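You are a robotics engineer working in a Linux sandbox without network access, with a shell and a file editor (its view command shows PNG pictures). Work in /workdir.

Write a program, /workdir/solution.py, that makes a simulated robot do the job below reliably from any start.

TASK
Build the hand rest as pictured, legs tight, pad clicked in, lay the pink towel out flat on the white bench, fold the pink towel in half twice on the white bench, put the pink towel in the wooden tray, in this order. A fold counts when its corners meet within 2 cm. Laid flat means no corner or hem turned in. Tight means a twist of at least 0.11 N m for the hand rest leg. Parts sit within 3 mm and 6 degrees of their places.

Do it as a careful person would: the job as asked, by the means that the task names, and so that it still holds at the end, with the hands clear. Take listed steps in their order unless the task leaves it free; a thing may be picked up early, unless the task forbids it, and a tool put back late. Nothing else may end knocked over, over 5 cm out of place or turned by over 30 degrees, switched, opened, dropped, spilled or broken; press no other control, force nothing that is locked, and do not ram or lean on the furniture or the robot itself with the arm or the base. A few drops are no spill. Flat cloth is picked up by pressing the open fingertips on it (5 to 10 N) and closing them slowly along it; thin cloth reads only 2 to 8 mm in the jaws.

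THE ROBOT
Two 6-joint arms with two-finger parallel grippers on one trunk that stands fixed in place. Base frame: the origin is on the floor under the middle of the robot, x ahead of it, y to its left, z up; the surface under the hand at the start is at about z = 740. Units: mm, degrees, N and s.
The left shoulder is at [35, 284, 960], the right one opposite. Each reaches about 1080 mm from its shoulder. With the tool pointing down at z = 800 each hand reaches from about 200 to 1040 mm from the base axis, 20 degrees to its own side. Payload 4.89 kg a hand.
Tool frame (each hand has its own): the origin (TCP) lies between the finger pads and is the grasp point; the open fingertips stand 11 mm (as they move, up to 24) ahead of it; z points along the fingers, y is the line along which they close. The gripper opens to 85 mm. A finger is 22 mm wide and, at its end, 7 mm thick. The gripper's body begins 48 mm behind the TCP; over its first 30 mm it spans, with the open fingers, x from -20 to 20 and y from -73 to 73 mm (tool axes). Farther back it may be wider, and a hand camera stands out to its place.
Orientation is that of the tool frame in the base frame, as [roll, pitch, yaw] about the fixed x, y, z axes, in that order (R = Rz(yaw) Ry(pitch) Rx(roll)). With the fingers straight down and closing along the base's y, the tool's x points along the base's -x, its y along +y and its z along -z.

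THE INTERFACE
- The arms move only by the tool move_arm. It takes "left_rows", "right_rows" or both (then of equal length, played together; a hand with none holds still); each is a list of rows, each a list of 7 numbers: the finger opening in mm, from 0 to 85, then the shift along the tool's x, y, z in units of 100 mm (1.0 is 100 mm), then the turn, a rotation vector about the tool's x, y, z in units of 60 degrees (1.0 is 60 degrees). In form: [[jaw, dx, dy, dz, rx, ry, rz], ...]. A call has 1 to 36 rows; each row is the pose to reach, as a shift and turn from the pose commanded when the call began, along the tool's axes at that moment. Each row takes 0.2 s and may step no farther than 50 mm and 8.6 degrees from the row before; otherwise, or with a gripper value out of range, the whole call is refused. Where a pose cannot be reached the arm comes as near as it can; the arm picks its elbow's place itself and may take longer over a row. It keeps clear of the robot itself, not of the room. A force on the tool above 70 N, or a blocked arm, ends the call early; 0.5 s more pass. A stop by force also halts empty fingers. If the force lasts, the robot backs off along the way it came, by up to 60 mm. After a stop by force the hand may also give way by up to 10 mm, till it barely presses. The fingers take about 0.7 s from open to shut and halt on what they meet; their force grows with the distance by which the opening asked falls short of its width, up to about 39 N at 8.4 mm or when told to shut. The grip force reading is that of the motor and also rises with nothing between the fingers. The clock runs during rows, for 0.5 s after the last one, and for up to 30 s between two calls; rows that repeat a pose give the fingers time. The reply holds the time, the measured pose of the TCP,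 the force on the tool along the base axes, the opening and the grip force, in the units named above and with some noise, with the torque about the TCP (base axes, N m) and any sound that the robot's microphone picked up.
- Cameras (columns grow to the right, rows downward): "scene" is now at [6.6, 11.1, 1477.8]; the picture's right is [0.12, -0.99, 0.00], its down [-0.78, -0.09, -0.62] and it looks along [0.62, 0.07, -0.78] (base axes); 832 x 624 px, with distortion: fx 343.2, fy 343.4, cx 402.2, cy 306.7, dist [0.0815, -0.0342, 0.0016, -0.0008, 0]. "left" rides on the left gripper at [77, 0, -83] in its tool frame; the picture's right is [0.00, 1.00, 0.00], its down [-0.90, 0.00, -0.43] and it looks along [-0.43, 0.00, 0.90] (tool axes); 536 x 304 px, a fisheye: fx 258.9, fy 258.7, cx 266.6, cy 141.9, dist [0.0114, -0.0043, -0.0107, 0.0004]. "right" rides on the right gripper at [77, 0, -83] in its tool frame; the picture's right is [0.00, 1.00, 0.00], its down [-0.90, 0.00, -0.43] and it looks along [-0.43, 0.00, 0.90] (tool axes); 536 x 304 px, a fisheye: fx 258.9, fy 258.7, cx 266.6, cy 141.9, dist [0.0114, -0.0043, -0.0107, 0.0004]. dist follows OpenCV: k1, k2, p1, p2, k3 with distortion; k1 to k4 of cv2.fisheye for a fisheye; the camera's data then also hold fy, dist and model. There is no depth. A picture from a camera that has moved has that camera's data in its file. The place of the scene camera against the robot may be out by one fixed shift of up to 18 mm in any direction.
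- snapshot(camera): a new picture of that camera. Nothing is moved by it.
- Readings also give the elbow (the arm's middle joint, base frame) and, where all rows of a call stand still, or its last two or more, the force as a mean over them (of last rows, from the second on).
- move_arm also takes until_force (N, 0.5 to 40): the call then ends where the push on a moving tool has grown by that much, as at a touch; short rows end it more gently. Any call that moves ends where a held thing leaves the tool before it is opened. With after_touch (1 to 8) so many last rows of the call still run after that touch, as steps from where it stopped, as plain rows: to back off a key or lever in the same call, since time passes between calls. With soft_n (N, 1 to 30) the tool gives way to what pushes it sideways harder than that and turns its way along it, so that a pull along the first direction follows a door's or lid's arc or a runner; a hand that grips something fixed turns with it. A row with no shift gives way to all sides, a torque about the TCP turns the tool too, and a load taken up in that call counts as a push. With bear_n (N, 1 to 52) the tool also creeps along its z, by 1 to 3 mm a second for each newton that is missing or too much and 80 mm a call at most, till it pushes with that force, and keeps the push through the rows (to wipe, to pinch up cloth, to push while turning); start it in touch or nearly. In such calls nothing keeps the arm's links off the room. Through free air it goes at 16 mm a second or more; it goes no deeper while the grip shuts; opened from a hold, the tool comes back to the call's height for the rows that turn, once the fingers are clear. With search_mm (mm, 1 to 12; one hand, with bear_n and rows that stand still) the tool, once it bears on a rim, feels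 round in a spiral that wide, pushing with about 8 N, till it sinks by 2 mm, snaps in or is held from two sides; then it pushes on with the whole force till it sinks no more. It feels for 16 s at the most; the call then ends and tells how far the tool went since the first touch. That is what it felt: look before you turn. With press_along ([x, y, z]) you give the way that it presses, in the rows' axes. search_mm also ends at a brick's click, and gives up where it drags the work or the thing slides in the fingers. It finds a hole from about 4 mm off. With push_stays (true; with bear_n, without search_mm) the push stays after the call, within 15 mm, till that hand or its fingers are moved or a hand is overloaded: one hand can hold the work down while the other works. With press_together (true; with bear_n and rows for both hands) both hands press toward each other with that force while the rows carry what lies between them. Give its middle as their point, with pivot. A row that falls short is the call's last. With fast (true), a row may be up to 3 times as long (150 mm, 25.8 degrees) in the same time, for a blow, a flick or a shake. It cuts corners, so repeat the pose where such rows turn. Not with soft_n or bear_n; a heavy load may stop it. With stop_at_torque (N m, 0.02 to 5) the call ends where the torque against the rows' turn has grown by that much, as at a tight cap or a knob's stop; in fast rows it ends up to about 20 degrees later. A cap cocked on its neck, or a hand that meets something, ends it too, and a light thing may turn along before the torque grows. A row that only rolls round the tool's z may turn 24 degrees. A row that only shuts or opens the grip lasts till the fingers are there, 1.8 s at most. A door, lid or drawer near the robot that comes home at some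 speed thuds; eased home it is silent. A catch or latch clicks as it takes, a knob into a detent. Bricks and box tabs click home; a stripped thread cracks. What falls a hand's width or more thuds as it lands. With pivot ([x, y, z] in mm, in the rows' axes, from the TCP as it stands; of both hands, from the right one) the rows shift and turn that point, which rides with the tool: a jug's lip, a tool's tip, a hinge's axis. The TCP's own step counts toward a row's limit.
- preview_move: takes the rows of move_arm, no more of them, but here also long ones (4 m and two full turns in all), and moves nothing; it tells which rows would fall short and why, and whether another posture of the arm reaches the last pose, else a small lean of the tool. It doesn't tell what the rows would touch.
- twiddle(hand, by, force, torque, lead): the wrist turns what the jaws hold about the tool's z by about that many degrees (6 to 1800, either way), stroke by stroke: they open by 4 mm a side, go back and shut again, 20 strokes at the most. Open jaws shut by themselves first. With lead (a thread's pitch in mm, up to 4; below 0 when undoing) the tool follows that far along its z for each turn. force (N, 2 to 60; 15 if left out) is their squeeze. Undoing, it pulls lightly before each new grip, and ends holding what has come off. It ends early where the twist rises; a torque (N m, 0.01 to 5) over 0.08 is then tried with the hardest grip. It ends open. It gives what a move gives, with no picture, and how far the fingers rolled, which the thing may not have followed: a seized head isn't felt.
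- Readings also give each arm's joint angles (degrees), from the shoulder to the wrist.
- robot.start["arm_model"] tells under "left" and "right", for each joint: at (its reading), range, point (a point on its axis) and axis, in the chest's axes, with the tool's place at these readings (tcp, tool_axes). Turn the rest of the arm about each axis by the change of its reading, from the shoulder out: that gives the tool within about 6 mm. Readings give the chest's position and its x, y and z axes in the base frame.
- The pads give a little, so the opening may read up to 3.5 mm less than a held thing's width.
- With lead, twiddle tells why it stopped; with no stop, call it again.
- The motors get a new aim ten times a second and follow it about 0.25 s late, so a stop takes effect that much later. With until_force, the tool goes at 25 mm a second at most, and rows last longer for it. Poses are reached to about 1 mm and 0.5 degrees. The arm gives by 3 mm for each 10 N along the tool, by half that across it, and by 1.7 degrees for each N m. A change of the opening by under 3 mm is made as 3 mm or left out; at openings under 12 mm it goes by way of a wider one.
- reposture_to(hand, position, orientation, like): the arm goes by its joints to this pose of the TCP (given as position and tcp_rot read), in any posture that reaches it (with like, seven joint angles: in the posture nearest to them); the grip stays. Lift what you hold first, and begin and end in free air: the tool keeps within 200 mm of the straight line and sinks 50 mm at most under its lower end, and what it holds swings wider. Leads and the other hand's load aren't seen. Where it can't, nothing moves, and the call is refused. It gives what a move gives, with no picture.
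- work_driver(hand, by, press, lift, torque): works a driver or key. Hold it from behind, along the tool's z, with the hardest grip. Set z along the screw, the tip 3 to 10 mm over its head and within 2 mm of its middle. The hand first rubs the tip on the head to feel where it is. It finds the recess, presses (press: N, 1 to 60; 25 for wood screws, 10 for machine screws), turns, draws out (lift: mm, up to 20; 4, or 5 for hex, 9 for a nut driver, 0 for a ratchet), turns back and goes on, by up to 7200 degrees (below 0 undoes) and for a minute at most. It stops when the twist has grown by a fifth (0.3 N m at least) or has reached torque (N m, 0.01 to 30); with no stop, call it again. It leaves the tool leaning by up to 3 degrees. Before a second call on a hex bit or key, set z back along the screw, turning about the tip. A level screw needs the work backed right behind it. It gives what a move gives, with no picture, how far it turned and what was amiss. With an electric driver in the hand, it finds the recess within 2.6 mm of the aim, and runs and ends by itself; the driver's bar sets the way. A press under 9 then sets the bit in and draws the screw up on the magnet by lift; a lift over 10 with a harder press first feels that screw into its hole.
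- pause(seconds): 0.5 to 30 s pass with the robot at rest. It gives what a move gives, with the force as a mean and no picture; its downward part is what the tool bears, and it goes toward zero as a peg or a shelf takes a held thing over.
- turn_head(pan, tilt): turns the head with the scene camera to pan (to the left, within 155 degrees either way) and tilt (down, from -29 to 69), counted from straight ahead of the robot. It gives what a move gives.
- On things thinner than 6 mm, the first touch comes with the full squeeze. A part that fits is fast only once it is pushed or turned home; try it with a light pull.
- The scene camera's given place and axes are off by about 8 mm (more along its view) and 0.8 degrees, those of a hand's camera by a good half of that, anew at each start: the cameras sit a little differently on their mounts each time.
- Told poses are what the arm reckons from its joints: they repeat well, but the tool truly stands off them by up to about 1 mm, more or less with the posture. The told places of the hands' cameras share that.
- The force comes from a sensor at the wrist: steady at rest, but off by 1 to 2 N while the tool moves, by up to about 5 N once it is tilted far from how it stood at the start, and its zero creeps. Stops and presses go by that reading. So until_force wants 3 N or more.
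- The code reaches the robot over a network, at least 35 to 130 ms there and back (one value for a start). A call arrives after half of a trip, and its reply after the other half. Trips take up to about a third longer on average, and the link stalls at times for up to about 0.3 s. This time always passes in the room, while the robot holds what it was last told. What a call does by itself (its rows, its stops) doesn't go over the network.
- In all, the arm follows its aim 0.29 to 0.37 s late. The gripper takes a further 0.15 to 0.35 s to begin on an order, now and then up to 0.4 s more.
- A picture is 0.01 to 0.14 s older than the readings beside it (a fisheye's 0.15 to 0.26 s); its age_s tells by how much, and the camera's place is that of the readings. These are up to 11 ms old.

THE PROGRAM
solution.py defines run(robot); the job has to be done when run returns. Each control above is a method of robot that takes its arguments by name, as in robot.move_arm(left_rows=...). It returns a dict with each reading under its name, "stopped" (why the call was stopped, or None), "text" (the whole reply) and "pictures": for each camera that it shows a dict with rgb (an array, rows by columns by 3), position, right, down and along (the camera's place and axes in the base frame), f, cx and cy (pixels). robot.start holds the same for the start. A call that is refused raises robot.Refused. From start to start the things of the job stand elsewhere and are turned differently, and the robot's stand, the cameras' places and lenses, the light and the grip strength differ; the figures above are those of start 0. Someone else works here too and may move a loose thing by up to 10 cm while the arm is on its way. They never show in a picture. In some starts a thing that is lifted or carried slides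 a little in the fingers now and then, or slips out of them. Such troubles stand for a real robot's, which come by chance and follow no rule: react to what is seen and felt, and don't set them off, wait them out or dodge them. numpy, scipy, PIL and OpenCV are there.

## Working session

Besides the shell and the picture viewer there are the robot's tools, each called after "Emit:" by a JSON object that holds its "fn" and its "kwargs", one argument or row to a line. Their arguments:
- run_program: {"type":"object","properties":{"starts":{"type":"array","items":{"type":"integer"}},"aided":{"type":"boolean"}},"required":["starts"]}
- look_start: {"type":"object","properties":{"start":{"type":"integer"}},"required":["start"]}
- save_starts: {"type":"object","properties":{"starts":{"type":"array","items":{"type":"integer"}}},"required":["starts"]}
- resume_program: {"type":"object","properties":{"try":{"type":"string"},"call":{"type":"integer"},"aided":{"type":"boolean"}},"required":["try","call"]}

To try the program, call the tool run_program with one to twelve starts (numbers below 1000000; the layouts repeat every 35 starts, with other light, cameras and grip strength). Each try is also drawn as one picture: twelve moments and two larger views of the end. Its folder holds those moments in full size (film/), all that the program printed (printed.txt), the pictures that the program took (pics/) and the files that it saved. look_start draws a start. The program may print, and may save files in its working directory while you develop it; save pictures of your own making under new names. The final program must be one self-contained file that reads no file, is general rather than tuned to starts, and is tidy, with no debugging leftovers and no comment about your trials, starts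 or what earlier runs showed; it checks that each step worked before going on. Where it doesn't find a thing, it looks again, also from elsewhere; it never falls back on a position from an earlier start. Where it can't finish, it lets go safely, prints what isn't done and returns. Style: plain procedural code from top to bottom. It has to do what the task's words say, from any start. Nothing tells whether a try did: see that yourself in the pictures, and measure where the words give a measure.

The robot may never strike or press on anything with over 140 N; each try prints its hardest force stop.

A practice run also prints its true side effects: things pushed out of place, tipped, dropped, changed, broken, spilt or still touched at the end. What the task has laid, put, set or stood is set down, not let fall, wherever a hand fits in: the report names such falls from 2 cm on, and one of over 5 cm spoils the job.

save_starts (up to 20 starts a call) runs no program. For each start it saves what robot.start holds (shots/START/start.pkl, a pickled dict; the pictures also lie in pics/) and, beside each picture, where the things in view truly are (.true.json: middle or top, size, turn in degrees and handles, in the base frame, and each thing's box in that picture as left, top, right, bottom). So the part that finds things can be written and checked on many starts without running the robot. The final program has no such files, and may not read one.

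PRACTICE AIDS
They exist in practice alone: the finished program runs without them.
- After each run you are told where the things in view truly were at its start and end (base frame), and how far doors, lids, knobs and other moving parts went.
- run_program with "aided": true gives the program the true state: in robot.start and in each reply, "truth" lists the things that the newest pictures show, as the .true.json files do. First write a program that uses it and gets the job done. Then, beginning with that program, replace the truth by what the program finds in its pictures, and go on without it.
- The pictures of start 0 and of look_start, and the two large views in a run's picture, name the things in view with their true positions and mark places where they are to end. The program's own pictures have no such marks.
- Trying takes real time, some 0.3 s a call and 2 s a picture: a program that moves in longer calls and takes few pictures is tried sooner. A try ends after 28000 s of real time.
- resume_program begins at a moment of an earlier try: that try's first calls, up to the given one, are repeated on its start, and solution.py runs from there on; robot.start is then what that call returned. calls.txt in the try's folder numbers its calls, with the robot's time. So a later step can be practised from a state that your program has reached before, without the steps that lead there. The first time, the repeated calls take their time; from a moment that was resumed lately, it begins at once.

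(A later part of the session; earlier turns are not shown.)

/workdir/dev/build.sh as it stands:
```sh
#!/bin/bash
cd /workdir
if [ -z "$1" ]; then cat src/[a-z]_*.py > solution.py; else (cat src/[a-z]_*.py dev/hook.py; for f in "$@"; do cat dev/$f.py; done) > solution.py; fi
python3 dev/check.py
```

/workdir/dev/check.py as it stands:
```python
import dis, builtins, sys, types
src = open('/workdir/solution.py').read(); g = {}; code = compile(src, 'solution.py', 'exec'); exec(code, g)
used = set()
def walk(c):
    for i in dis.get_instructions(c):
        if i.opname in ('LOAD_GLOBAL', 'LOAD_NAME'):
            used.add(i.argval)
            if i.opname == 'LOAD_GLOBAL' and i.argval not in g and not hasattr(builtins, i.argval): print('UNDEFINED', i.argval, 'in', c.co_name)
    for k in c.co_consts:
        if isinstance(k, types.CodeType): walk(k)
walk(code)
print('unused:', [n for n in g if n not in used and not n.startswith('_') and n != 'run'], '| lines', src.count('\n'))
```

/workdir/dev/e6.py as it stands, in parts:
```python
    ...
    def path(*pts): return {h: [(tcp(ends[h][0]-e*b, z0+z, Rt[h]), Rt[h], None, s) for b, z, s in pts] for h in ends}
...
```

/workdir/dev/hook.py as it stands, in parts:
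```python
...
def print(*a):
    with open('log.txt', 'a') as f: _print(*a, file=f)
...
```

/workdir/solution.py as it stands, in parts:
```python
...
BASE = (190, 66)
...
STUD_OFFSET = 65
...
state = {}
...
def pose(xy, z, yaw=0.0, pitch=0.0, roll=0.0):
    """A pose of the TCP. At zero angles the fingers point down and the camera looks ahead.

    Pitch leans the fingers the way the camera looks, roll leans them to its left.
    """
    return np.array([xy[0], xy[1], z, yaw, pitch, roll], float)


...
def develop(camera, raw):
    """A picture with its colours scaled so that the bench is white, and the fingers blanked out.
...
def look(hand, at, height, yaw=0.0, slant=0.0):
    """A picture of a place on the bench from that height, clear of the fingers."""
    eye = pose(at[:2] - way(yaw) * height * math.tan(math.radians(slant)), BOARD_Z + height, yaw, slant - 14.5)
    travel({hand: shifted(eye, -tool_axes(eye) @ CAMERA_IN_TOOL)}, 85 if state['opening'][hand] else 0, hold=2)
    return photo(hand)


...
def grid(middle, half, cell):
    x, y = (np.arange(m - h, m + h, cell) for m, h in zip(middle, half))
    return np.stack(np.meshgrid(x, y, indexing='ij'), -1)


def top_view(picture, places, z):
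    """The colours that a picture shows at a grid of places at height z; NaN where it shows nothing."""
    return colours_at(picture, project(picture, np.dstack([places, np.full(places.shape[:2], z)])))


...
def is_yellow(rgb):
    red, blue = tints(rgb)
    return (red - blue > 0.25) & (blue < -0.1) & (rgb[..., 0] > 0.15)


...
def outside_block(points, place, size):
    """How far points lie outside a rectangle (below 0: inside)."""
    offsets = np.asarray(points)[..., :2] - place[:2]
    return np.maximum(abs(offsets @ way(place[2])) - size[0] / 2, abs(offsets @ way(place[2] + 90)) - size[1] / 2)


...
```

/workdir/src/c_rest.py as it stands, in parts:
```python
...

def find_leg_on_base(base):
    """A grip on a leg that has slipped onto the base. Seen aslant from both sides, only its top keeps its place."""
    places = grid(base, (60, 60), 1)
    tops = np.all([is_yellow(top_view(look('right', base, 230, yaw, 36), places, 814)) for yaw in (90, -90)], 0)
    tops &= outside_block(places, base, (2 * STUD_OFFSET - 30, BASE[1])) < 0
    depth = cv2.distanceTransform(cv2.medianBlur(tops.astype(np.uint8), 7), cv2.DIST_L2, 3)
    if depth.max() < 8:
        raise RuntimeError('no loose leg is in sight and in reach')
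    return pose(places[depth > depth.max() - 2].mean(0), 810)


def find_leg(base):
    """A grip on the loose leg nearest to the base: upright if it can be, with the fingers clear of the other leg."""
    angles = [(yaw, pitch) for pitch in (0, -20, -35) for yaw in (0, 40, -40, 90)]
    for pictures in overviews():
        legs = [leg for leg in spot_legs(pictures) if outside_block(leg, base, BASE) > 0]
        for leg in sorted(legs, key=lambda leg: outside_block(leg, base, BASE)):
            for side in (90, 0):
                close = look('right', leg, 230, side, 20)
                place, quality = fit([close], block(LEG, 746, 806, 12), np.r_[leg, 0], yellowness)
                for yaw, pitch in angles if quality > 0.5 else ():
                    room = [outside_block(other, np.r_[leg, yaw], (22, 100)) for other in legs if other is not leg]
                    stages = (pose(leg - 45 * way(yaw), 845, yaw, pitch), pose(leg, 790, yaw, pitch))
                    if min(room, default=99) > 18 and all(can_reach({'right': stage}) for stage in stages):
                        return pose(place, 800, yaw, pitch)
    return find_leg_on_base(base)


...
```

```bash
cd /workdir; cat dev/cases.py; sed -n 1,60p dev/mock.py; for s in 364 407 401; do echo == $s; ls runs/053_start$s/pics | grep png | tr '\n' ' '; echo; tail -8 runs/053_start$s/printed.txt; done; grep -n "^BASE\|^LEG\|^STUD\|^DECK\|^PAD\|^BOARD" solution.py; grep -n "^def grid" -A10 solution.py; grep -n "^def top_view" -A14 solution.py; grep -n "^def look" -A16 solution.py; grep -n "^def grasp" -A40 solution.py
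```

```text
for _name in ('find_pad', 'find_leg_on_base'): _trace(_name)
def run(robot):
    pad = [t for t in robot.start['truth'] if t['name'] == 'wrist pad'][0]
    begin(_Robot(robot))
    try:
        survey()
        if distance(pad['centre'], (554, -391)) < 5:
            p = find_pad(); _print('pad', p, grasp(pose(p, 777, p[2], -p[3]), PAD)); let_go(50)
        elif abs(pad['yaw']) < 1:
            d = find_plate('deck', DECK, 746, 762); p = find_pad()
            grasp(pose(d, 768.5, d[2]), DECK); touch_down(pose((d[0] + 25, p[1] + 77), 768.5, 0), 58, 8)
            fingers(['right'], [62, 62]); move({'right': [shifted(aim('right'), [0, 0, 60])]}, step=20)
            d = find_plate('deck', DECK, 746, 762); _print('deck', d, p, grasp(pose(d, 768.5, d[2]), DECK))
            touch_down(pose((d[0], p[1] + 90), 768.5, 0), 58, 45); let_go(58)
        else:
            base = find_plate('base', BASE, 747, 756.5); g = find_leg(base)
            grasp(g, LEG); touch_down(pose(beside(base, -11, 7 if pad['yaw'] > 100 else -12), 810.5, g[3]), 24, 80); let_go(24)
            _legs = spot_legs; globals()['spot_legs'] = lambda pictures: []
            _print('leg', screw_on_leg(1))
        park('right')
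    except (RuntimeError, robot.Refused) as t: _print('GIVEUP', t); give_up(t)
# dry run with a kinematic fake robot: catches crashes and row-limit violations only
import sys, os; os.chdir('/tmp'); exec(open('/workdir/solution.py').read())
class Mock:
    Refused = ValueError
    def __init__(s):
        s.P = {h: np.array([500., 200 if h == 'left' else -200, 1020]) for h in HANDS}; s.R = {h: FINGERS_DOWN.copy() for h in HANDS}; s.w = {h: 85 for h in HANDS}; s.t = 0; s.start = s.rep(); s.thing = 4
    def rep(s, stop=None):
        r = {'t': s.t, 'stopped': stop, 'text': 'snap'}
        for h in HANDS: r.update({h+'_position': s.P[h].tolist(), h+'_tcp_rot': Rotation.from_matrix(s.R[h]).as_euler('xyz', degrees=True).tolist(), h+'_wrist_force': [0, 0, 0], h+'_width': s.w[h], h+'_joint angles': [0]*7})
        return r
    def pause(s, **k): return s.rep()
    def preview_move(s, **k): return s.rep()
    def twiddle(s, **k): return s.rep('rose to the torque')
    def move_arm(s, **k):
        for h in HANDS:
            if h+'_rows' not in k: continue
            P0, R0 = s.P[h].copy(), s.R[h].copy(); n = len(k[h+'_rows']); assert n <= 36
            for r in k[h+'_rows']:
                P = P0+R0@r[1:4]*100; R = R0@Rotation.from_rotvec(np.array(r[4:])*60, degrees=True).as_matrix()
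                assert np.linalg.norm(P-s.P[h]) <= 50 and np.degrees(Rotation.from_matrix(R.T@s.R[h]).magnitude()) <= 8.6 and 0 <= r[0] <= 85
                s.P[h], s.R[h], s.w[h] = P, R, max(r[0], s.thing)
        s.t += n*.2+.5
        if k.get('until_force') == 3: return s.rep('force')
        return s.rep()
m = Mock(); begin(m); state.update(board=np.array([550., -245, 0]), rest=np.array([595., -153, 0]), tray=np.array([534., 455, 17]))
def rect(c, a, b):
    K = np.array([(-a, -b), (a, -b), (a, b), (-a, b), (-a, -b)])/2+c
    return np.vstack([np.linspace(p, q, int(distance(p, q)/2), endpoint=False) for p, q in zip(K, K[1:])])
towel_unmoved = part_unmoved = lambda *a: True
find_tray = lambda *a: state['tray']
== 364
000_left.png 000_right.png 000_scene.png 005_scene.png 007_right.png 010_right.png 013_right.png 016_right.png 018_right.png 021_right.png 025_left.png 027_left.png 030_left.png 034_right.png 036_right.png 039_right.png 042_right.png 044_right.png 047_right.png 049_right.png 054_right.png 066_right.png 068_right.png 071_right.png 074_right.png 076_right.png 079_right.png 081_right.png 084_right.png 086_right.png 089_right.png 091_right.png 094_right.png 096_right.png 
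leg None
== 407
000_left.png 000_right.png 000_scene.png 005_scene.png 007_right.png 010_right.png 013_right.png 016_right.png 018_right.png 021_right.png 025_left.png 027_left.png 030_left.png 034_right.png 036_right.png 039_right.png 042_right.png 044_right.png 047_right.png 049_right.png 054_right.png 066_right.png 068_right.png 071_right.png 074_right.png 076_right.png 079_right.png 081_right.png 084_right.png 086_right.png 089_right.png 091_right.png 094_right.png 096_right.png 
leg None
== 401
000_left.png 000_right.png 000_scene.png 005_scene.png 007_right.png 010_right.png 013_right.png 016_right.png 018_right.png 021_right.png 025_left.png 027_left.png 030_left.png 034_right.png 036_right.png 039_right.png 042_right.png 044_right.png 047_right.png 049_right.png 054_right.png 066_right.png 068_right.png 071_right.png 074_right.png 076_right.png 079_right.png 081_right.png 084_right.png 086_right.png 089_right.png 091_right.png 094_right.png 096_right.png 
leg [ 610.3 -104. ]
11:BOARD_Z = 746.0
13:BOARD = (340, 270)
14:BASE = (190, 66)
15:DECK = (210, 58)
16:PAD = (197, 50)
17:LEG = (24, 24)
22:STUD_OFFSET = 65
23:LEG_TORQUE = 0.18
258:def grid(middle, half, cell):
259-    x, y = (np.arange(m - h, m + h, cell) for m, h in zip(middle, half))
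260-    return np.stack(np.meshgrid(x, y, indexing='ij'), -1)
261-
262-
263-def top_view(picture, places, z):
264-    """The colours that a picture shows at a grid of places at height z; NaN where it shows nothing."""
265-    return colours_at(picture, project(picture, np.dstack([places, np.full(places.shape[:2], z)])))
266-
267-
268-def seen_as(test, pictures, places, z):
263:def top_view(picture, places, z):
264-    """The colours that a picture shows at a grid of places at height z; NaN where it shows nothing."""
265-    return colours_at(picture, project(picture, np.dstack([places, np.full(places.shape[:2], z)])))
266-
267-
268-def seen_as(test, pictures, places, z):
269-    return np.any([test(top_view(picture, places, z)) for picture in pictures], 0)
270-
271-
272-def tints(rgb):
273-    return np.log((rgb[..., 0] + 0.03) / (rgb[..., 1] + 0.03)), np.log((rgb[..., 2] + 0.03) / (rgb[..., 1] + 0.03))
274-
275-
276-def is_pink(rgb):
277-    red, blue = tints(rgb)
229:def look(hand, at, height, yaw=0.0, slant=0.0):
230-    """A picture of a place on the bench from that height, clear of the fingers."""
231-    eye = pose(at[:2] - way(yaw) * height * math.tan(math.radians(slant)), BOARD_Z + height, yaw, slant - 14.5)
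232-    travel({hand: shifted(eye, -tool_axes(eye) @ CAMERA_IN_TOOL)}, 85 if state['opening'][hand] else 0, hold=2)
233-    return photo(hand)
234-
235-
236-def project(picture, points, mount=None):
237-    mount = state['mount'][picture['camera']] if mount is None else mount
238-    twist, sag = Rotation.from_rotvec([mount[3:6], [*mount[6:8], 0]], degrees=True).as_matrix()
239-    q = ((points - picture['position']) @ (sag @ picture['axes'].T) - mount[:3]) @ twist
240-    k = picture['dist']
241-    off_axis = np.hypot(q[..., 0], q[..., 1]) + 1e-9
242-    angle = np.arctan2(off_axis, q[..., 2])
243-    if picture['model'] == 'fisheye':
244-        scale = angle * np.polyval([k[3], k[2], k[1], k[0], 1], np.minimum(angle, 1.3) ** 2) / off_axis
245-        x, y = q[..., 0] * scale, q[..., 1] * scale
546:def grasp(grip, size):
547-    """Takes hold of a part from above, with narrower fingers if they touch a neighbour; tells whether it is held."""
548-    travel({'right': shifted(grip, [*-45 * way(grip[3]), 55])}, 85, hold=2)
549-    if not part_unmoved(grip, size):
550-        return False
551-    move({'right': [shifted(grip, [0, 0, 45])]}, size[1] + 20, step=15)
552-    if any(move({'right': [grip]}, size[1] + room, step=5, until_force=6) for room in (20, 7)):
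553-        fingers(['right'], [size[1] + 7, size[1] + 4, 0])
554-        if holds(size[1]):
555-            return True
556-    let_go(size[1])
557-    return False
558-
559-
560-def touch_down(goal, width, hover):
561-    """Carries the part over the goal and lowers it till it touches; gives its height over the goal."""
562-    travel({'right': shifted(goal, [0, 0, hover])}, clear=goal[2] + hover)
563-    if holds(width):
564-        move({'right': [shifted(goal, [0, 0, -12])]}, step=3, until_force=4)
565-    return measured('right')[2] - goal[2] if holds(width) else -math.inf
566-
567-
568-def feel_for_seat(goal, probe, width):
569-    """Lowers the part to its seat. A touch beside the seat first tells how far it has slid in the fingers."""
570-    slide = touch_down(probe, width, 42)
571-    if slide < -9:
572-        return False
573-    goal = shifted(goal, [0, 0, slide])
574-    if touch_down(goal, width, 14) > 2:
575-        fingers(['right'], [0] * 3, bear_n=9, search_mm=5)
576-        move({'right': [np.r_[measured('right')[:3], goal[3:]]]})
577-    return holds(width) and abs(measured('right')[2] - goal[2]) < 2.5
578-
579-
580-def seat(grip, goal, probe, size):
581-    """Takes a part to its seat and keeps hold of it there. A part that won't sit is put back."""
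582-    width = size[1]
583-    if not grasp(grip, size):
584-        return False
585-    if feel_for_seat(goal, probe, width):
586-        return True
```

```bash
cd /workdir; sed -n 205,228p solution.py; cat dev/padv.py | head -30; ls runs/053_start364; grep -n "find_leg_on_base\|mount\|find_plate" runs/053_start364/*.txt runs/053_start364/*.log 2>/dev/null | head; cat dev/hook.py | head -50; grep -n "snapshot" runs/053_start364/calls.txt | tail -8; cat runs/053_start364/pics/094_right.json; grep -n "def screw_on_leg" -A45 solution.py
```

```text
    """
    rgb = raw['rgb'].astype(np.float32)
    pixels = rgb[::4, ::4].reshape(-1, 3)
    white = np.median(pixels[np.argsort(pixels.min(1))[-len(pixels) // 4:]], axis=0)
    if raw['position'][2] > 1100 or abs(white / white[1] - state['cast'][camera]).max() < 0.05:
        state['cast'][camera] = white / white[1]
    rgb /= white[1] * state['cast'][camera]
    if camera in HANDS:
        v, u = np.mgrid[:rgb.shape[0], :rgb.shape[1]]
        aside, below = abs(u - raw['cx']) - 0.78 * state['opening'][camera], v - raw['cy']
        rgb[(aside > 0) & (below > 22 + 0.5 * np.maximum(aside - 54, 0)) | (below > 130)] = np.nan
    return dict(raw, camera=camera, rgb=rgb, glaring=white.max() > 253, position=np.array(raw['position'], float),
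                axes=np.array([raw['right'], raw['down'], raw['along']], float))


def photo(camera):
    return develop(camera, state['robot'].snapshot(camera=camera)['pictures'][camera])


def glance(pan):
    state['robot'].turn_head(pan=pan, tilt=55)
    return photo('scene')


import sys,json,glob,cv2,numpy as np,math
sys.path.insert(0,'/workdir')
import solution as S
np.set_printoptions(precision=2,suppress=True)
S.state.update(cast={},opening={'left':85,'right':85},mount={c:np.zeros(9) for c in ('left','right','scene')})
def load(n,cam='right',r='051_start360'):
    f=f'runs/{r}/pics/{n:03d}_{cam}'
    j=json.load(open(f+'.json')); j['rgb']=cv2.imread(f+'.png')[...,::-1]
    return S.develop(cam,j)
places=S.grid((550,-245),(330,330),3); ims=[]; ms=[]
ins=S.outside_block(places,np.array([554,-391,12.]),S.PAD)
for n in (150,152,158,160,167,169):
    p=load(n); v=S.top_view(p,places,772); r,b=S.tints(cv2.GaussianBlur(v,(3,3),0))
    print(n,'pad',np.nanpercentile(r[ins<-5],[10,50,90]).round(3).tolist(),np.nanmedian(b[ins<-5]).round(3),np.nanmedian(v[ins<-5],0),'bench',np.nanpercentile(r[(ins>10)&(ins<40)&(v[...,1]>.7)],[10,50,90]).round(3).tolist())
    ims.append(np.uint8(np.clip(np.nan_to_num(v)[...,::-1]*220,0,255))); ms.append(np.dstack([S.is_pad(v)*255]*3).astype(np.uint8))
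cv2.imwrite('w/p.png',np.vstack([np.hstack(ims),np.hstack(ms),cv2.resize(np.hstack([cv2.imread(f'runs/051_start360/pics/{n}_right.png') for n in (152,154,156)]),(1320,250))]))
calls.txt
film
film.png
log.txt
pics
printed.txt
solution.py
towel.jsonl
runs/053_start364/log.txt:69: find_leg_on_base ([594.4,-203.0,0.1]) -> [584.1,-211.2,810.0,0.0,0.0,0.0]

# ======== dev hooks
import time as _time, traceback as _tb, pickle as _pk, json as _json
_print = print
def print(*a):
    with open('log.txt', 'a') as f: _print(*a, file=f)
np.set_printoptions(precision=1, suppress=True, linewidth=250)
_T = {}; _depth = [0]; _n = [0]
def _s(v):
    if isinstance(v, dict): return '<pic>' if 'rgb' in v else '<reply>' if 'stopped' in v else '{' + ','.join(f'{k}:{_s(x)}' for k, x in v.items()) + '}'
    if isinstance(v, np.ndarray): return str([round(float(x), 1) for x in v.ravel()]).replace(' ', '') if v.size <= 12 else f'<{v.shape}>'
    if isinstance(v, (list, tuple)): return '(' + ' '.join(_s(x) for x in v[:8]) + ')'
    if isinstance(v, float): return f'{v:.2f}'
    if callable(v): return v.__name__
    return str(v)
def _truth(r):
    for t in r.get('truth') or []:
        if 'centre' not in t: continue
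        if t['name'] == 'pink towel':
            key = [t.get('own_corners'), t.get('top_z'), t.get('lies_open')]
            with open('towel.jsonl', 'a') as f: _print(_json.dumps([_n[0], t]), file=f)
            if _T.get(t['name']) != key: print('      TRUE towel', str([[int(x) for x in c] for c in key[0]]).replace(' ', ''), key[1:])
            _T[t['name']] = key; continue
        key = np.array(t['centre'] + [t.get('tilt', 0), 0 if 'leg' in t['name'] else t.get('yaw', 0) % 180])
        old = _T.setdefault(t['name'], [])
        if not any(abs(key - o).max() < 1.5 for o in old):
            if old or any(k in t['name'] for k in ('rest', 'pad', 'tray', 'board')): print('      TRUE', t['name'], t['centre'], t.get('yaw'), t.get('tilt'))
            old.append(key)
class _Robot:
    def __init__(s, r): s.r = r; s.start = r.start; s.Refused = r.Refused; _truth(r.start)
    def __getattr__(s, name):
        def call(**k):
            r = getattr(s.r, name)(**k); _n[0] += 1; _truth(r)
            if name == 'preview_move': return r
            opts = {a: b for a, b in k.items() if 'rows' not in a}
            extra = [l[:150] for l in r['text'].split('\n') if any(w in l for w in ('heard', 'rolled', 'short', 'reach', 'other arm', 'slid', 'left the'))]
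            if name == 'snapshot': print(f'      #{_n[0]} snap', k['camera'], *extra)
            elif opts or r['stopped'] or extra:
                hs = [h for h in HANDS if h + '_rows' in k or k.get('hand') == h]
                print(f'      #{_n[0]} t{r["t"]:.0f}', opts, *[f'{h[0]} {_s(np.array(r[h+"_position"]))} F{_s(np.array(r[h+"_wrist_force"]))} w{r[h+"_width"]}' for h in hs], (r['stopped'] or '')[:110], *[e for e in extra if not e.startswith('stopped')])
            return r
        return call
def _trace(name):
    f = globals()[name]
    def g(*a, **k):
        _depth[0] += 1
        try: out = f(*a, **k)
        finally: _depth[0] -= 1
        print(' ' * _depth[0] + name, _s(a), '->', _s(out)); return out
    g.__wrapped__ = f; globals()[name] = g
62:62 124.8 s snapshot
64:64 128.9 s snapshot
66:66 131.8 s snapshot
68:68 138.6 s snapshot
70:70 141.5 s snapshot
72:72 144.2 s snapshot
74:74 151.0 s snapshot
76:76 155.5 s snapshot
{"position": [594.2, -36.9, 976.1], "right": [1.0, -0.0008, -0.0012], "down": [0.0003, -0.6824, 0.731], "along": [-0.0014, -0.731, -0.6824], "f": 258.9, "cx": 266.6, "cy": 141.9, "fy": 258.7, "dist": [0.0114, -0.0043, -0.0107, 0.0004], "model": "fisheye", "age_s": 0.175}605:def screw_on_leg(end):
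606-    """Screws a loose leg tight on the stud at that end of the base; gives the stud's place."""
607-    base = find_plate('base', BASE, 747, 756.5)
608-    grip = find_leg(base)
609-    if grip[4]:
610-        move_leg_out(grip)
611-        return None
612-    stud, inward = beside(base, end * STUD_OFFSET), beside(base, end * (STUD_OFFSET - 22))
613-    if not seat(grip, pose(stud, 815, grip[3]), pose(inward, 811, grip[3]), LEG):
614-        return None
615-    for _ in range(3):
616-        reply = state['robot'].twiddle(hand='right', by=1800, lead=1.25, torque=LEG_TORQUE)
617-        if take_reply(reply, {'right': aim('right')})['stopped']:
618-            break
619-    joints = reading('right', 'joint angles')
620-    wrist = joints[0] - joints[6]
621-    state['aim']['right'][3] = wrist + wrap(measured('right')[3] - wrist)
622-    let_go(LEG[1])
623-    if 'rose to the torque' not in (reply['stopped'] or ''):
624-        raise RuntimeError('a leg does not come tight')
625-    return stud
626-
627-
628-def lay_deck():
629-    """Sets the deck on the pegs of the legs; gives its place there."""
630-    base = find_plate('base', BASE, 747, 756.5)
631-    deck = find_plate('deck', DECK, 746, 762)
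632-    on_pegs = pose(beside(base, 15), 848, base[2])
633-    if not seat(pose(deck, 768.5, deck[2]), pose(base, 839, base[2]), on_pegs, DECK):
634-        return None
635-    let_go(DECK[1])
636-    return base
637-
638-
639-def press_till_click():
640-    """Presses down, then once more while feeling round; tells whether it clicked."""
641-    pushes = ({'bear_n': 28}, {'bear_n': 32, 'search_mm': 4})
642-    return any('snap' in fingers(['right'], [0] * 8, **push)['text'] for push in pushes)
643-
644-
645-def click_pad():
646-    """Presses the pad into the deck's rim till it clicks; gives its place there."""
647-    deck = find_plate('deck', DECK, 817, 833)
648-    pad = find_pad()
649-    on_rim = pose(deck, 864, deck[2] + 12)
650-    if not seat(pose(pad, 777, pad[2], -pad[3]), pose(deck, 860, deck[2]), on_rim, PAD):
```

```bash
cd /workdir; cat > dev/legv.py <<'E'
import sys,json,re,cv2,numpy as np,math
sys.path.insert(0,'/workdir')
import solution as S
np.set_printoptions(precision=1,suppress=True)
S.state.update(cast={},opening={'left':85,'right':85},mount={c:np.zeros(9) for c in ('left','right','scene')})
def load(r,n,cam='right'):
    f=f'runs/{r}/pics/{n:03d}_{cam}'
    j=json.load(open(f+'.json')); j['rgb']=cv2.imread(f+'.png')[...,::-1]
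    return S.develop(cam,j)
rows=[]
for s,true in ((364,(584,-196)),(407,(533,-146)),(401,(534,-115))):
    r=f'053_start{s}'
    for n in (0,7): load(r,n)
    line=[l for l in open(f'runs/{r}/log.txt') if 'find_leg_on_base' in l][0]; print(line.strip(), true)
    base=np.array(json.loads(re.search(r'\((\[.*?\])\)',line)[1]))
    places=S.grid(base,(60,60),1)
    vs=[S.top_view(load(r,n),places,814) for n in (94,96)]
    ms=[S.is_yellow(v) for v in vs]
    ims=[np.uint8(np.clip(np.nan_to_num(v)[...,::-1]*220,0,255)) for v in vs]+[np.dstack([ms[0]*255,ms[1]*255,(ms[0]&ms[1])*255]).astype(np.uint8)]
    ims=[cv2.resize(i,None,fx=2.5,fy=2.5) for i in ims]
    for i in ims: cv2.circle(i,(int((true[1]-base[1]+60)*2.5),int((true[0]-base[0]+60)*2.5)),30,(0,0,255),1)
    rows.append(np.hstack(ims+[cv2.imread(f'runs/{r}/pics/{n:03d}_right.png')[:300,118:418] for n in (94,96)]))
cv2.imwrite('w/leg.png',np.vstack(rows))
E
python dev/legv.py
```

```text
Traceback (most recent call last):
  File "/workdir/dev/legv.py", line 13, in <module>
    for n in (0,7): load(r,n)
                    ~~~~^^^^^
  File "/workdir/dev/legv.py", line 9, in load
    return S.develop(cam,j)
           ~~~~~~~~~^^^^^^^
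  File "/workdir/solution.py", line 209, in develop
    if raw['position'][2] > 1100 or abs(white / white[1] - state['cast'][camera]).max() < 0.05:
                                                           ~~~~~~~~~~~~~^^^^^^^^
KeyError: 'right'
```

View /workdir/w/leg.png

```text
The path /workdir/w/leg.png does not exist. Please provide a valid path.
```

```bash
cd /workdir; sed -i "s/cast={}/cast={'right':np.ones(3)}/; s/    return S.develop(cam,j)/    p=j['position']; j['position']=[0,0,2000] if n==0 else p\n    return S.develop(cam,j)/" dev/legv.py; python dev/legv.py; grep -n "^def begin" -A16 solution.py; grep -n "^def survey" -A22 solution.py; grep -n "'cast'\|cast=" solution.py
```

```text
find_leg_on_base ([594.4,-203.0,0.1]) -> [584.1,-211.2,810.0,0.0,0.0,0.0] (584, -196)
find_leg_on_base ([544.8,-152.2,0.0]) -> [535.0,-165.0,810.0,0.0,0.0,0.0] (533, -146)
find_leg_on_base ([545.3,-104.1,0.1]) -> [537.3,-114.8,810.0,0.0,0.0,0.0] (534, -115)
192:def begin(robot):
193-    state.update(robot=robot, reply=robot.pause(seconds=0.5), cast={}, done=0)
194-    state['aim'] = {hand: measured(hand) for hand in HANDS}
195-    state['opening'] = {hand: 85 for hand in HANDS}
196-    state['mount'] = {camera: np.zeros(len(MOUNT_SPREAD)) for camera in (*HANDS, 'scene')}
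197-
198-
199-# ---------------------------------------------------------------- pictures
200-
201-def develop(camera, raw):
202-    """A picture with its colours scaled so that the bench is white, and the fingers blanked out.
203-
204-    A close picture that shows too little of the bench keeps the colour cast of the one before.
205-    """
206-    rgb = raw['rgb'].astype(np.float32)
207-    pixels = rgb[::4, ::4].reshape(-1, 3)
208-    white = np.median(pixels[np.argsort(pixels.min(1))[-len(pixels) // 4:]], axis=0)
417:def survey():
418-    """Finds the work board and sets each hand's camera true on it."""
419-    park(*HANDS)
420-    rough = first_found((spot_board([glance(pan)]) for pan in (-15, -45, 20)), 'the work board is not in sight')
421-    sightings = (spot_board([look('right', rough, 460, yaw) for yaw in (0, side)]) for side in (-90, 90))
422-    state['board'] = first_found(sightings, 'the work board is not in sight')
423-    views = {'right': [((0, 0), 450, -90), ((-130, 30), 240, 0), ((40, 90), 220, 90), ((0, 0), 450, 90)],
424-             'left': [((0, 0), 400, -90, 25), ((-130, 160), 280, 0), ((0, 110), 300, 90)]}
425-    for hand in ('right', 'left'):
426-        park(*(other for other in HANDS if other != hand))
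427-        results = (calibrate([look(hand, state['board'][:2] + at, height + higher, *angles)
428-                              for at, height, *angles in views[hand]], state['board']) for higher in (0, 25))
429-        state['board'] = first_found((board for board, quality in results if quality > 0.42),
430-                                     f'the {hand} camera cannot make out the work board')
431-    park('left')
432-
433-
434-# ---------------------------------------------------------------- the hand rest
435-
436-def overviews():
437-    """Pairs of pictures of the work board and what lies round it. What glares in one shows in the other."""
438-    for yaw, offsets in ((0, ((-70, 90), (60, -110))), (-90, ((-60, 110), (40, -110))), (90, ((60, 70), (-70, -150)))):
439-        yield [look('right', state['board'][:2] + offset, 440, yaw) for offset in offsets]
193:    state.update(robot=robot, reply=robot.pause(seconds=0.5), cast={}, done=0)
209:    if raw['position'][2] > 1100 or abs(white / white[1] - state['cast'][camera]).max() < 0.05:
210:        state['cast'][camera] = white / white[1]
211:    rgb /= white[1] * state['cast'][camera]
```

View /workdir/w/leg.png

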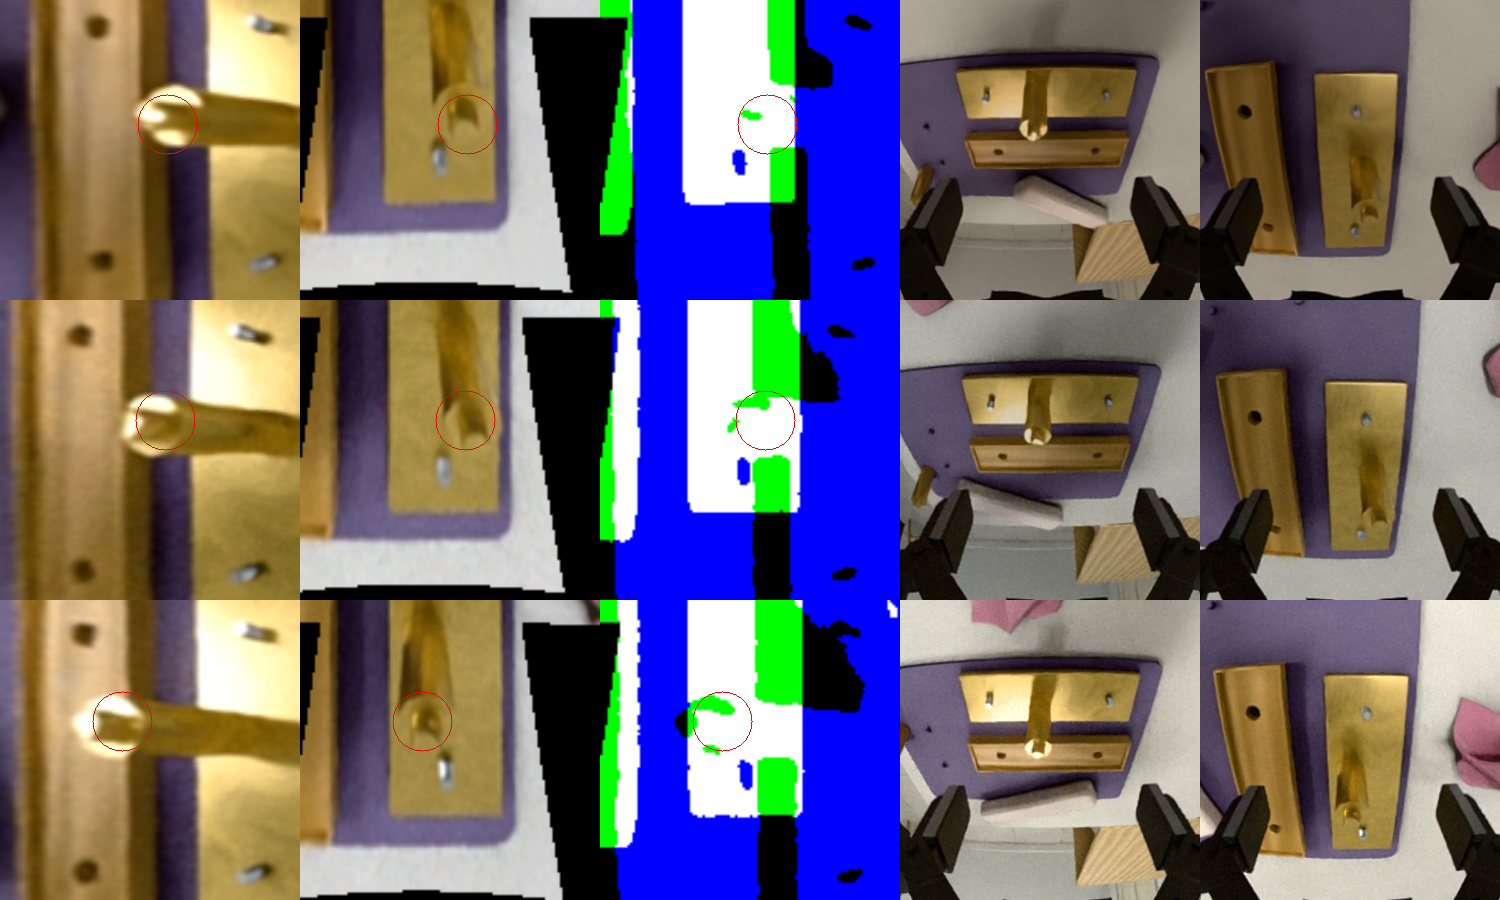

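```bash
cd /workdir; sed -i "s/(94,96)/(91,94)/g" dev/legv.py; python dev/legv.py
```

```text
find_leg_on_base ([594.4,-203.0,0.1]) -> [584.1,-211.2,810.0,0.0,0.0,0.0] (584, -196)
find_leg_on_base ([544.8,-152.2,0.0]) -> [535.0,-165.0,810.0,0.0,0.0,0.0] (533, -146)
find_leg_on_base ([545.3,-104.1,0.1]) -> [537.3,-114.8,810.0,0.0,0.0,0.0] (534, -115)
```

View /workdir/w/leg.png

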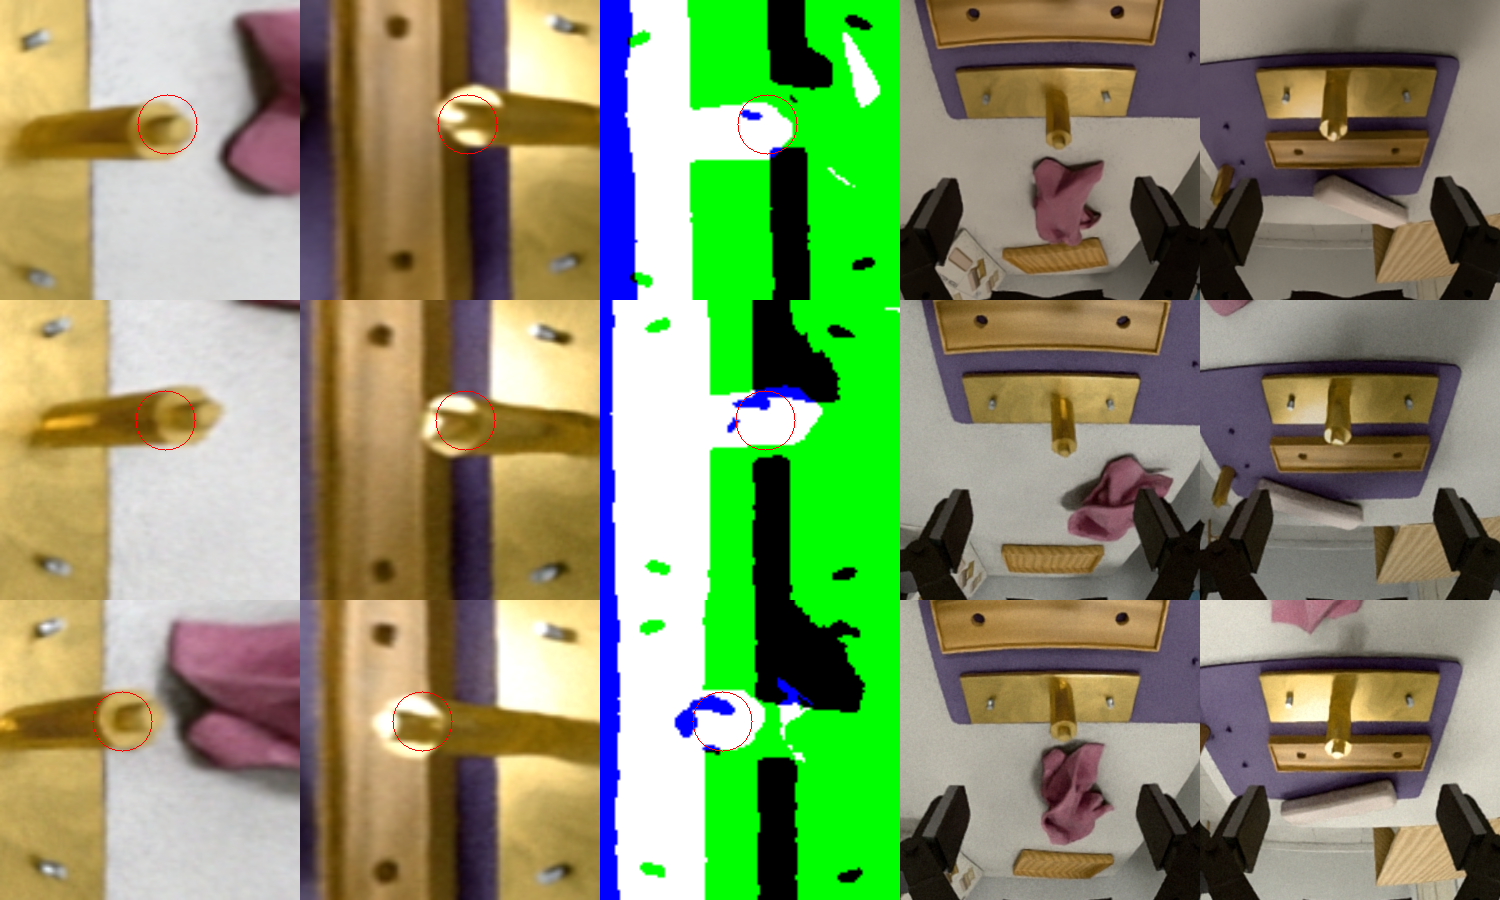

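```bash
cd /workdir; python - <<'E'
import re
s=open('src/c_rest.py').read()
a=s.index('def find_leg_on_base'); b=s.index('def find_leg(base)')
s=s[:a]+'''def find_leg_on_base(base):
    """A grip on a leg that has slipped onto the base. Seen aslant, its top stands out beyond the base's far edge."""
    places = grid(base, (60, 60), 1)
    yellow = is_yellow(top_view(look('right', base, 230, 90, 36), places, 814))
    yellow &= outside_block(places, base, (2 * STUD_OFFSET - 30, BASE[1])) < 0
    core = places[cv2.distanceTransform(cv2.medianBlur(yellow.astype(np.uint8), 7), cv2.DIST_L2, 3) > 8]
    if not len(core):
        raise RuntimeError('no loose leg is in sight and in reach')
    return pose(core[core[:, 1] > core[:, 1].max() - 8].mean(0), 810)


'''+s[b:]
open('src/c_rest.py','w').write(s)
E
bash dev/build.sh; cp solution.py dev/solution_054.py
cat >> dev/legv.py <<'E'
for s,true in ((364,(584,-196)),(407,(533,-146)),(401,(534,-115))):
    r=f'053_start{s}'; load(r,0)
    line=[l for l in open(f'runs/{r}/log.txt') if 'find_leg_on_base' in l][0]
    base=np.array(json.loads(re.search(r'\((\[.*?\])\)',line)[1]))
    S.look=lambda *a: load(r,91)
    print(s,'error (uncalibrated camera)',S.find_leg_on_base(base)[:2]-true)
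E
python dev/legv.py | tail -3; ls -l --time-style=full-iso runs/053_start{364,401,407}/{solution.py,log.txt,pics/005_scene.png,film.png} dev/solution_053.py dev/cases.py
```

```text
unused: [] | lines 1135
364 error (uncalibrated camera) [ 2.5 -4.2]
407 error (uncalibrated camera) [-2.3  7.6]
401 error (uncalibrated camera) [-1.4  3.6]
-rw-r--r-- 1 agent agent    1287 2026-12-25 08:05:25.446995564 +0000 dev/cases.py
-rw-r--r-- 1 agent agent   51468 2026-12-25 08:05:25.450260286 +0000 dev/solution_053.py
-rw-r--r-- 1 agent agent 1427085 1970-01-01 00:00:00.000000000 +0000 runs/053_start364/film.png
-rw-r--r-- 1 agent agent    4303 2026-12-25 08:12:43.834416133 +0000 runs/053_start364/log.txt
-rw-r--r-- 1 agent agent  739148 1970-01-01 00:00:00.000000000 +0000 runs/053_start364/pics/005_scene.png
-rw-r--r-- 1 agent agent   55964 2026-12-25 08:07:29.192186123 +0000 runs/053_start364/solution.py
-rw-r--r-- 1 agent agent 1448211 1970-01-01 00:00:00.000000000 +0000 runs/053_start401/film.png
-rw-r--r-- 1 agent agent    5354 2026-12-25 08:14:56.220350232 +0000 runs/053_start401/log.txt
-rw-r--r-- 1 agent agent  760612 1970-01-01 00:00:00.000000000 +0000 runs/053_start401/pics/005_scene.png
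-rw-r--r-- 1 agent agent   55964 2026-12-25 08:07:08.233561552 +0000 runs/053_start401/solution.py
-rw-r--r-- 1 agent agent 1428213 1970-01-01 00:00:00.000000000 +0000 runs/053_start407/film.png
-rw-r--r-- 1 agent agent    4365 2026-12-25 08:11:55.744409186 +0000 runs/053_start407/log.txt
-rw-r--r-- 1 agent agent  756042 1970-01-01 00:00:00.000000000 +0000 runs/053_start407/pics/005_scene.png
-rw-r--r-- 1 agent agent   55964 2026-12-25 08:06:51.123758474 +0000 runs/053_start407/solution.py
```

```bash
cd /workdir; bash dev/build.sh cases
```

```text
unused: [] | lines 1209
```

Emit:
{"fn": "run_program", "kwargs": {
  "starts": [364,407,401],
  "aided": true
}}

```text
start 364: the program ran to its end; ended at 256 s after 86 calls; force stops 0; side effects: none; picture: runs/054_start364/film.png
truly, at the start (base frame, mm): hand rest deck middle [595.0, -297.0, 754.0], turned 0.0 degrees; hand rest leg middle [455.0, -186.0, 780.0], turned 21.0 degrees; hand rest leg middle [401.0, -349.0, 780.0], turned 41.0 degrees; wrist pad middle [627.0, -433.0, 762.0], turned 135.0 degrees; pink towel middle [567.0, 42.0, 768.0], its own corners [[484.0, 111.0, 743.0], [613.0, 54.0, 743.0], [510.0, -66.0, 743.0], [534.0, 156.0, 744.0]], 19% lying open; white bench top [745.0, 40.0, 740.0], turned 90.0 degrees; wooden tray top [569.0, 373.0, 746.0], turned -72.0 degrees; purple work board middle [550.0, -295.0, 747.0], turned -90.0 degrees; hand rest base middle [595.0, -203.0, 756.0], turned 0.0 degrees; wooden tray middle [569.0, 373.0, 754.0], turned -72.0 degrees
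truly, at the end (base frame, mm): hand rest deck middle [595.0, -297.0, 754.0], turned 0.0 degrees; hand rest leg middle [660.0, -203.0, 792.0], turned 14.0 degrees; hand rest leg middle [401.0, -349.0, 780.0], turned 41.0 degrees; wrist pad middle [627.0, -433.0, 762.0], turned 135.0 degrees; pink towel middle [567.0, 42.0, 768.0], its own corners [[484.0, 111.0, 743.0], [613.0, 54.0, 743.0], [510.0, -66.0, 743.0], [534.0, 156.0, 744.0]], 19% lying open; white bench top [745.0, 40.0, 740.0], turned 90.0 degrees; wooden tray top [569.0, 373.0, 746.0], turned -72.0 degrees; wooden tray middle [569.0, 373.0, 754.0], turned -72.0 degrees
leg [ 659.3 -202.9]

start 407: the program ran to its end; ended at 267 s after 88 calls; force stops 0; side effects: none; picture: runs/054_start407/film.png
truly, at the start (base frame, mm): hand rest deck middle [545.0, -247.0, 754.0], turned 0.0 degrees; hand rest leg middle [346.0, -294.0, 780.0], turned 88.0 degrees; hand rest leg middle [396.0, -163.0, 780.0], turned 43.0 degrees; wrist pad middle [474.0, -379.0, 762.0], turned 148.0 degrees; pink towel middle [432.0, 74.0, 767.0], its own corners [[355.0, 163.0, 743.0], [486.0, 88.0, 743.0], [343.0, -3.0, 759.0], [474.0, 183.0, 745.0]], 22% lying open; white bench top [695.0, 90.0, 740.0], turned 90.0 degrees; wooden tray top [537.0, 417.0, 746.0], turned -92.0 degrees; purple work board middle [500.0, -245.0, 747.0], turned -90.0 degrees; hand rest base middle [545.0, -153.0, 756.0], turned 0.0 degrees; wooden tray middle [537.0, 417.0, 754.0], turned -92.0 degrees
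truly, at the end (base frame, mm): hand rest deck middle [545.0, -247.0, 754.0], turned 0.0 degrees; hand rest leg middle [346.0, -294.0, 780.0], turned 88.0 degrees; hand rest leg middle [610.0, -154.0, 792.0], turned 47.0 degrees; wrist pad middle [474.0, -379.0, 762.0], turned 148.0 degrees; pink towel middle [432.0, 74.0, 767.0], its own corners [[355.0, 163.0, 743.0], [486.0, 88.0, 743.0], [343.0, -3.0, 759.0], [474.0, 183.0, 745.0]], 22% lying open; white bench top [695.0, 90.0, 740.0], turned 90.0 degrees; wooden tray top [537.0, 417.0, 746.0], turned -92.0 degrees; wooden tray middle [537.0, 417.0, 754.0], turned -92.0 degrees
leg [ 609.5 -152.1]

start 401: the program ran to its end; ended at 258 s after 86 calls; force stops 0; side effects: none; picture: runs/054_start401/film.png
truly, at the start (base frame, mm): hand rest deck middle [545.0, -197.0, 754.0], turned 0.0 degrees; hand rest leg middle [342.0, -155.0, 780.0], turned 18.0 degrees; hand rest leg middle [355.0, -205.0, 780.0], turned -142.0 degrees; wrist pad middle [522.0, -318.0, 762.0], turned 22.0 degrees; pink towel middle [510.0, 95.0, 769.0], its own corners [[420.0, 169.0, 743.0], [548.0, 106.0, 742.0], [471.0, -16.0, 743.0], [544.0, 189.0, 743.0]], 20% lying open; white bench top [695.0, 140.0, 740.0], turned 90.0 degrees; wooden tray top [515.0, 518.0, 746.0], turned -105.0 degrees; purple work board middle [500.0, -195.0, 747.0], turned -90.0 degrees; hand rest base middle [545.0, -103.0, 756.0], turned 0.0 degrees; leaflet middle [901.0, 448.0, 873.0], turned -84.0 degrees; wooden tray middle [515.0, 518.0, 754.0], turned -105.0 degrees
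truly, at the end (base frame, mm): hand rest deck middle [545.0, -197.0, 754.0], turned 0.0 degrees; hand rest leg middle [342.0, -155.0, 780.0], turned 18.0 degrees; hand rest leg middle [610.0, -103.0, 792.0], turned -137.0 degrees; wrist pad middle [522.0, -318.0, 762.0], turned 22.0 degrees; pink towel middle [510.0, 95.0, 769.0], its own corners [[420.0, 169.0, 743.0], [548.0, 106.0, 742.0], [471.0, -16.0, 743.0], [544.0, 189.0, 743.0]], 20% lying open; white bench top [695.0, 140.0, 740.0], turned 90.0 degrees; wooden tray top [515.0, 518.0, 746.0], turned -105.0 degrees; wooden tray middle [515.0, 518.0, 754.0], turned -105.0 degrees
leg [ 610.  -103.9]
```

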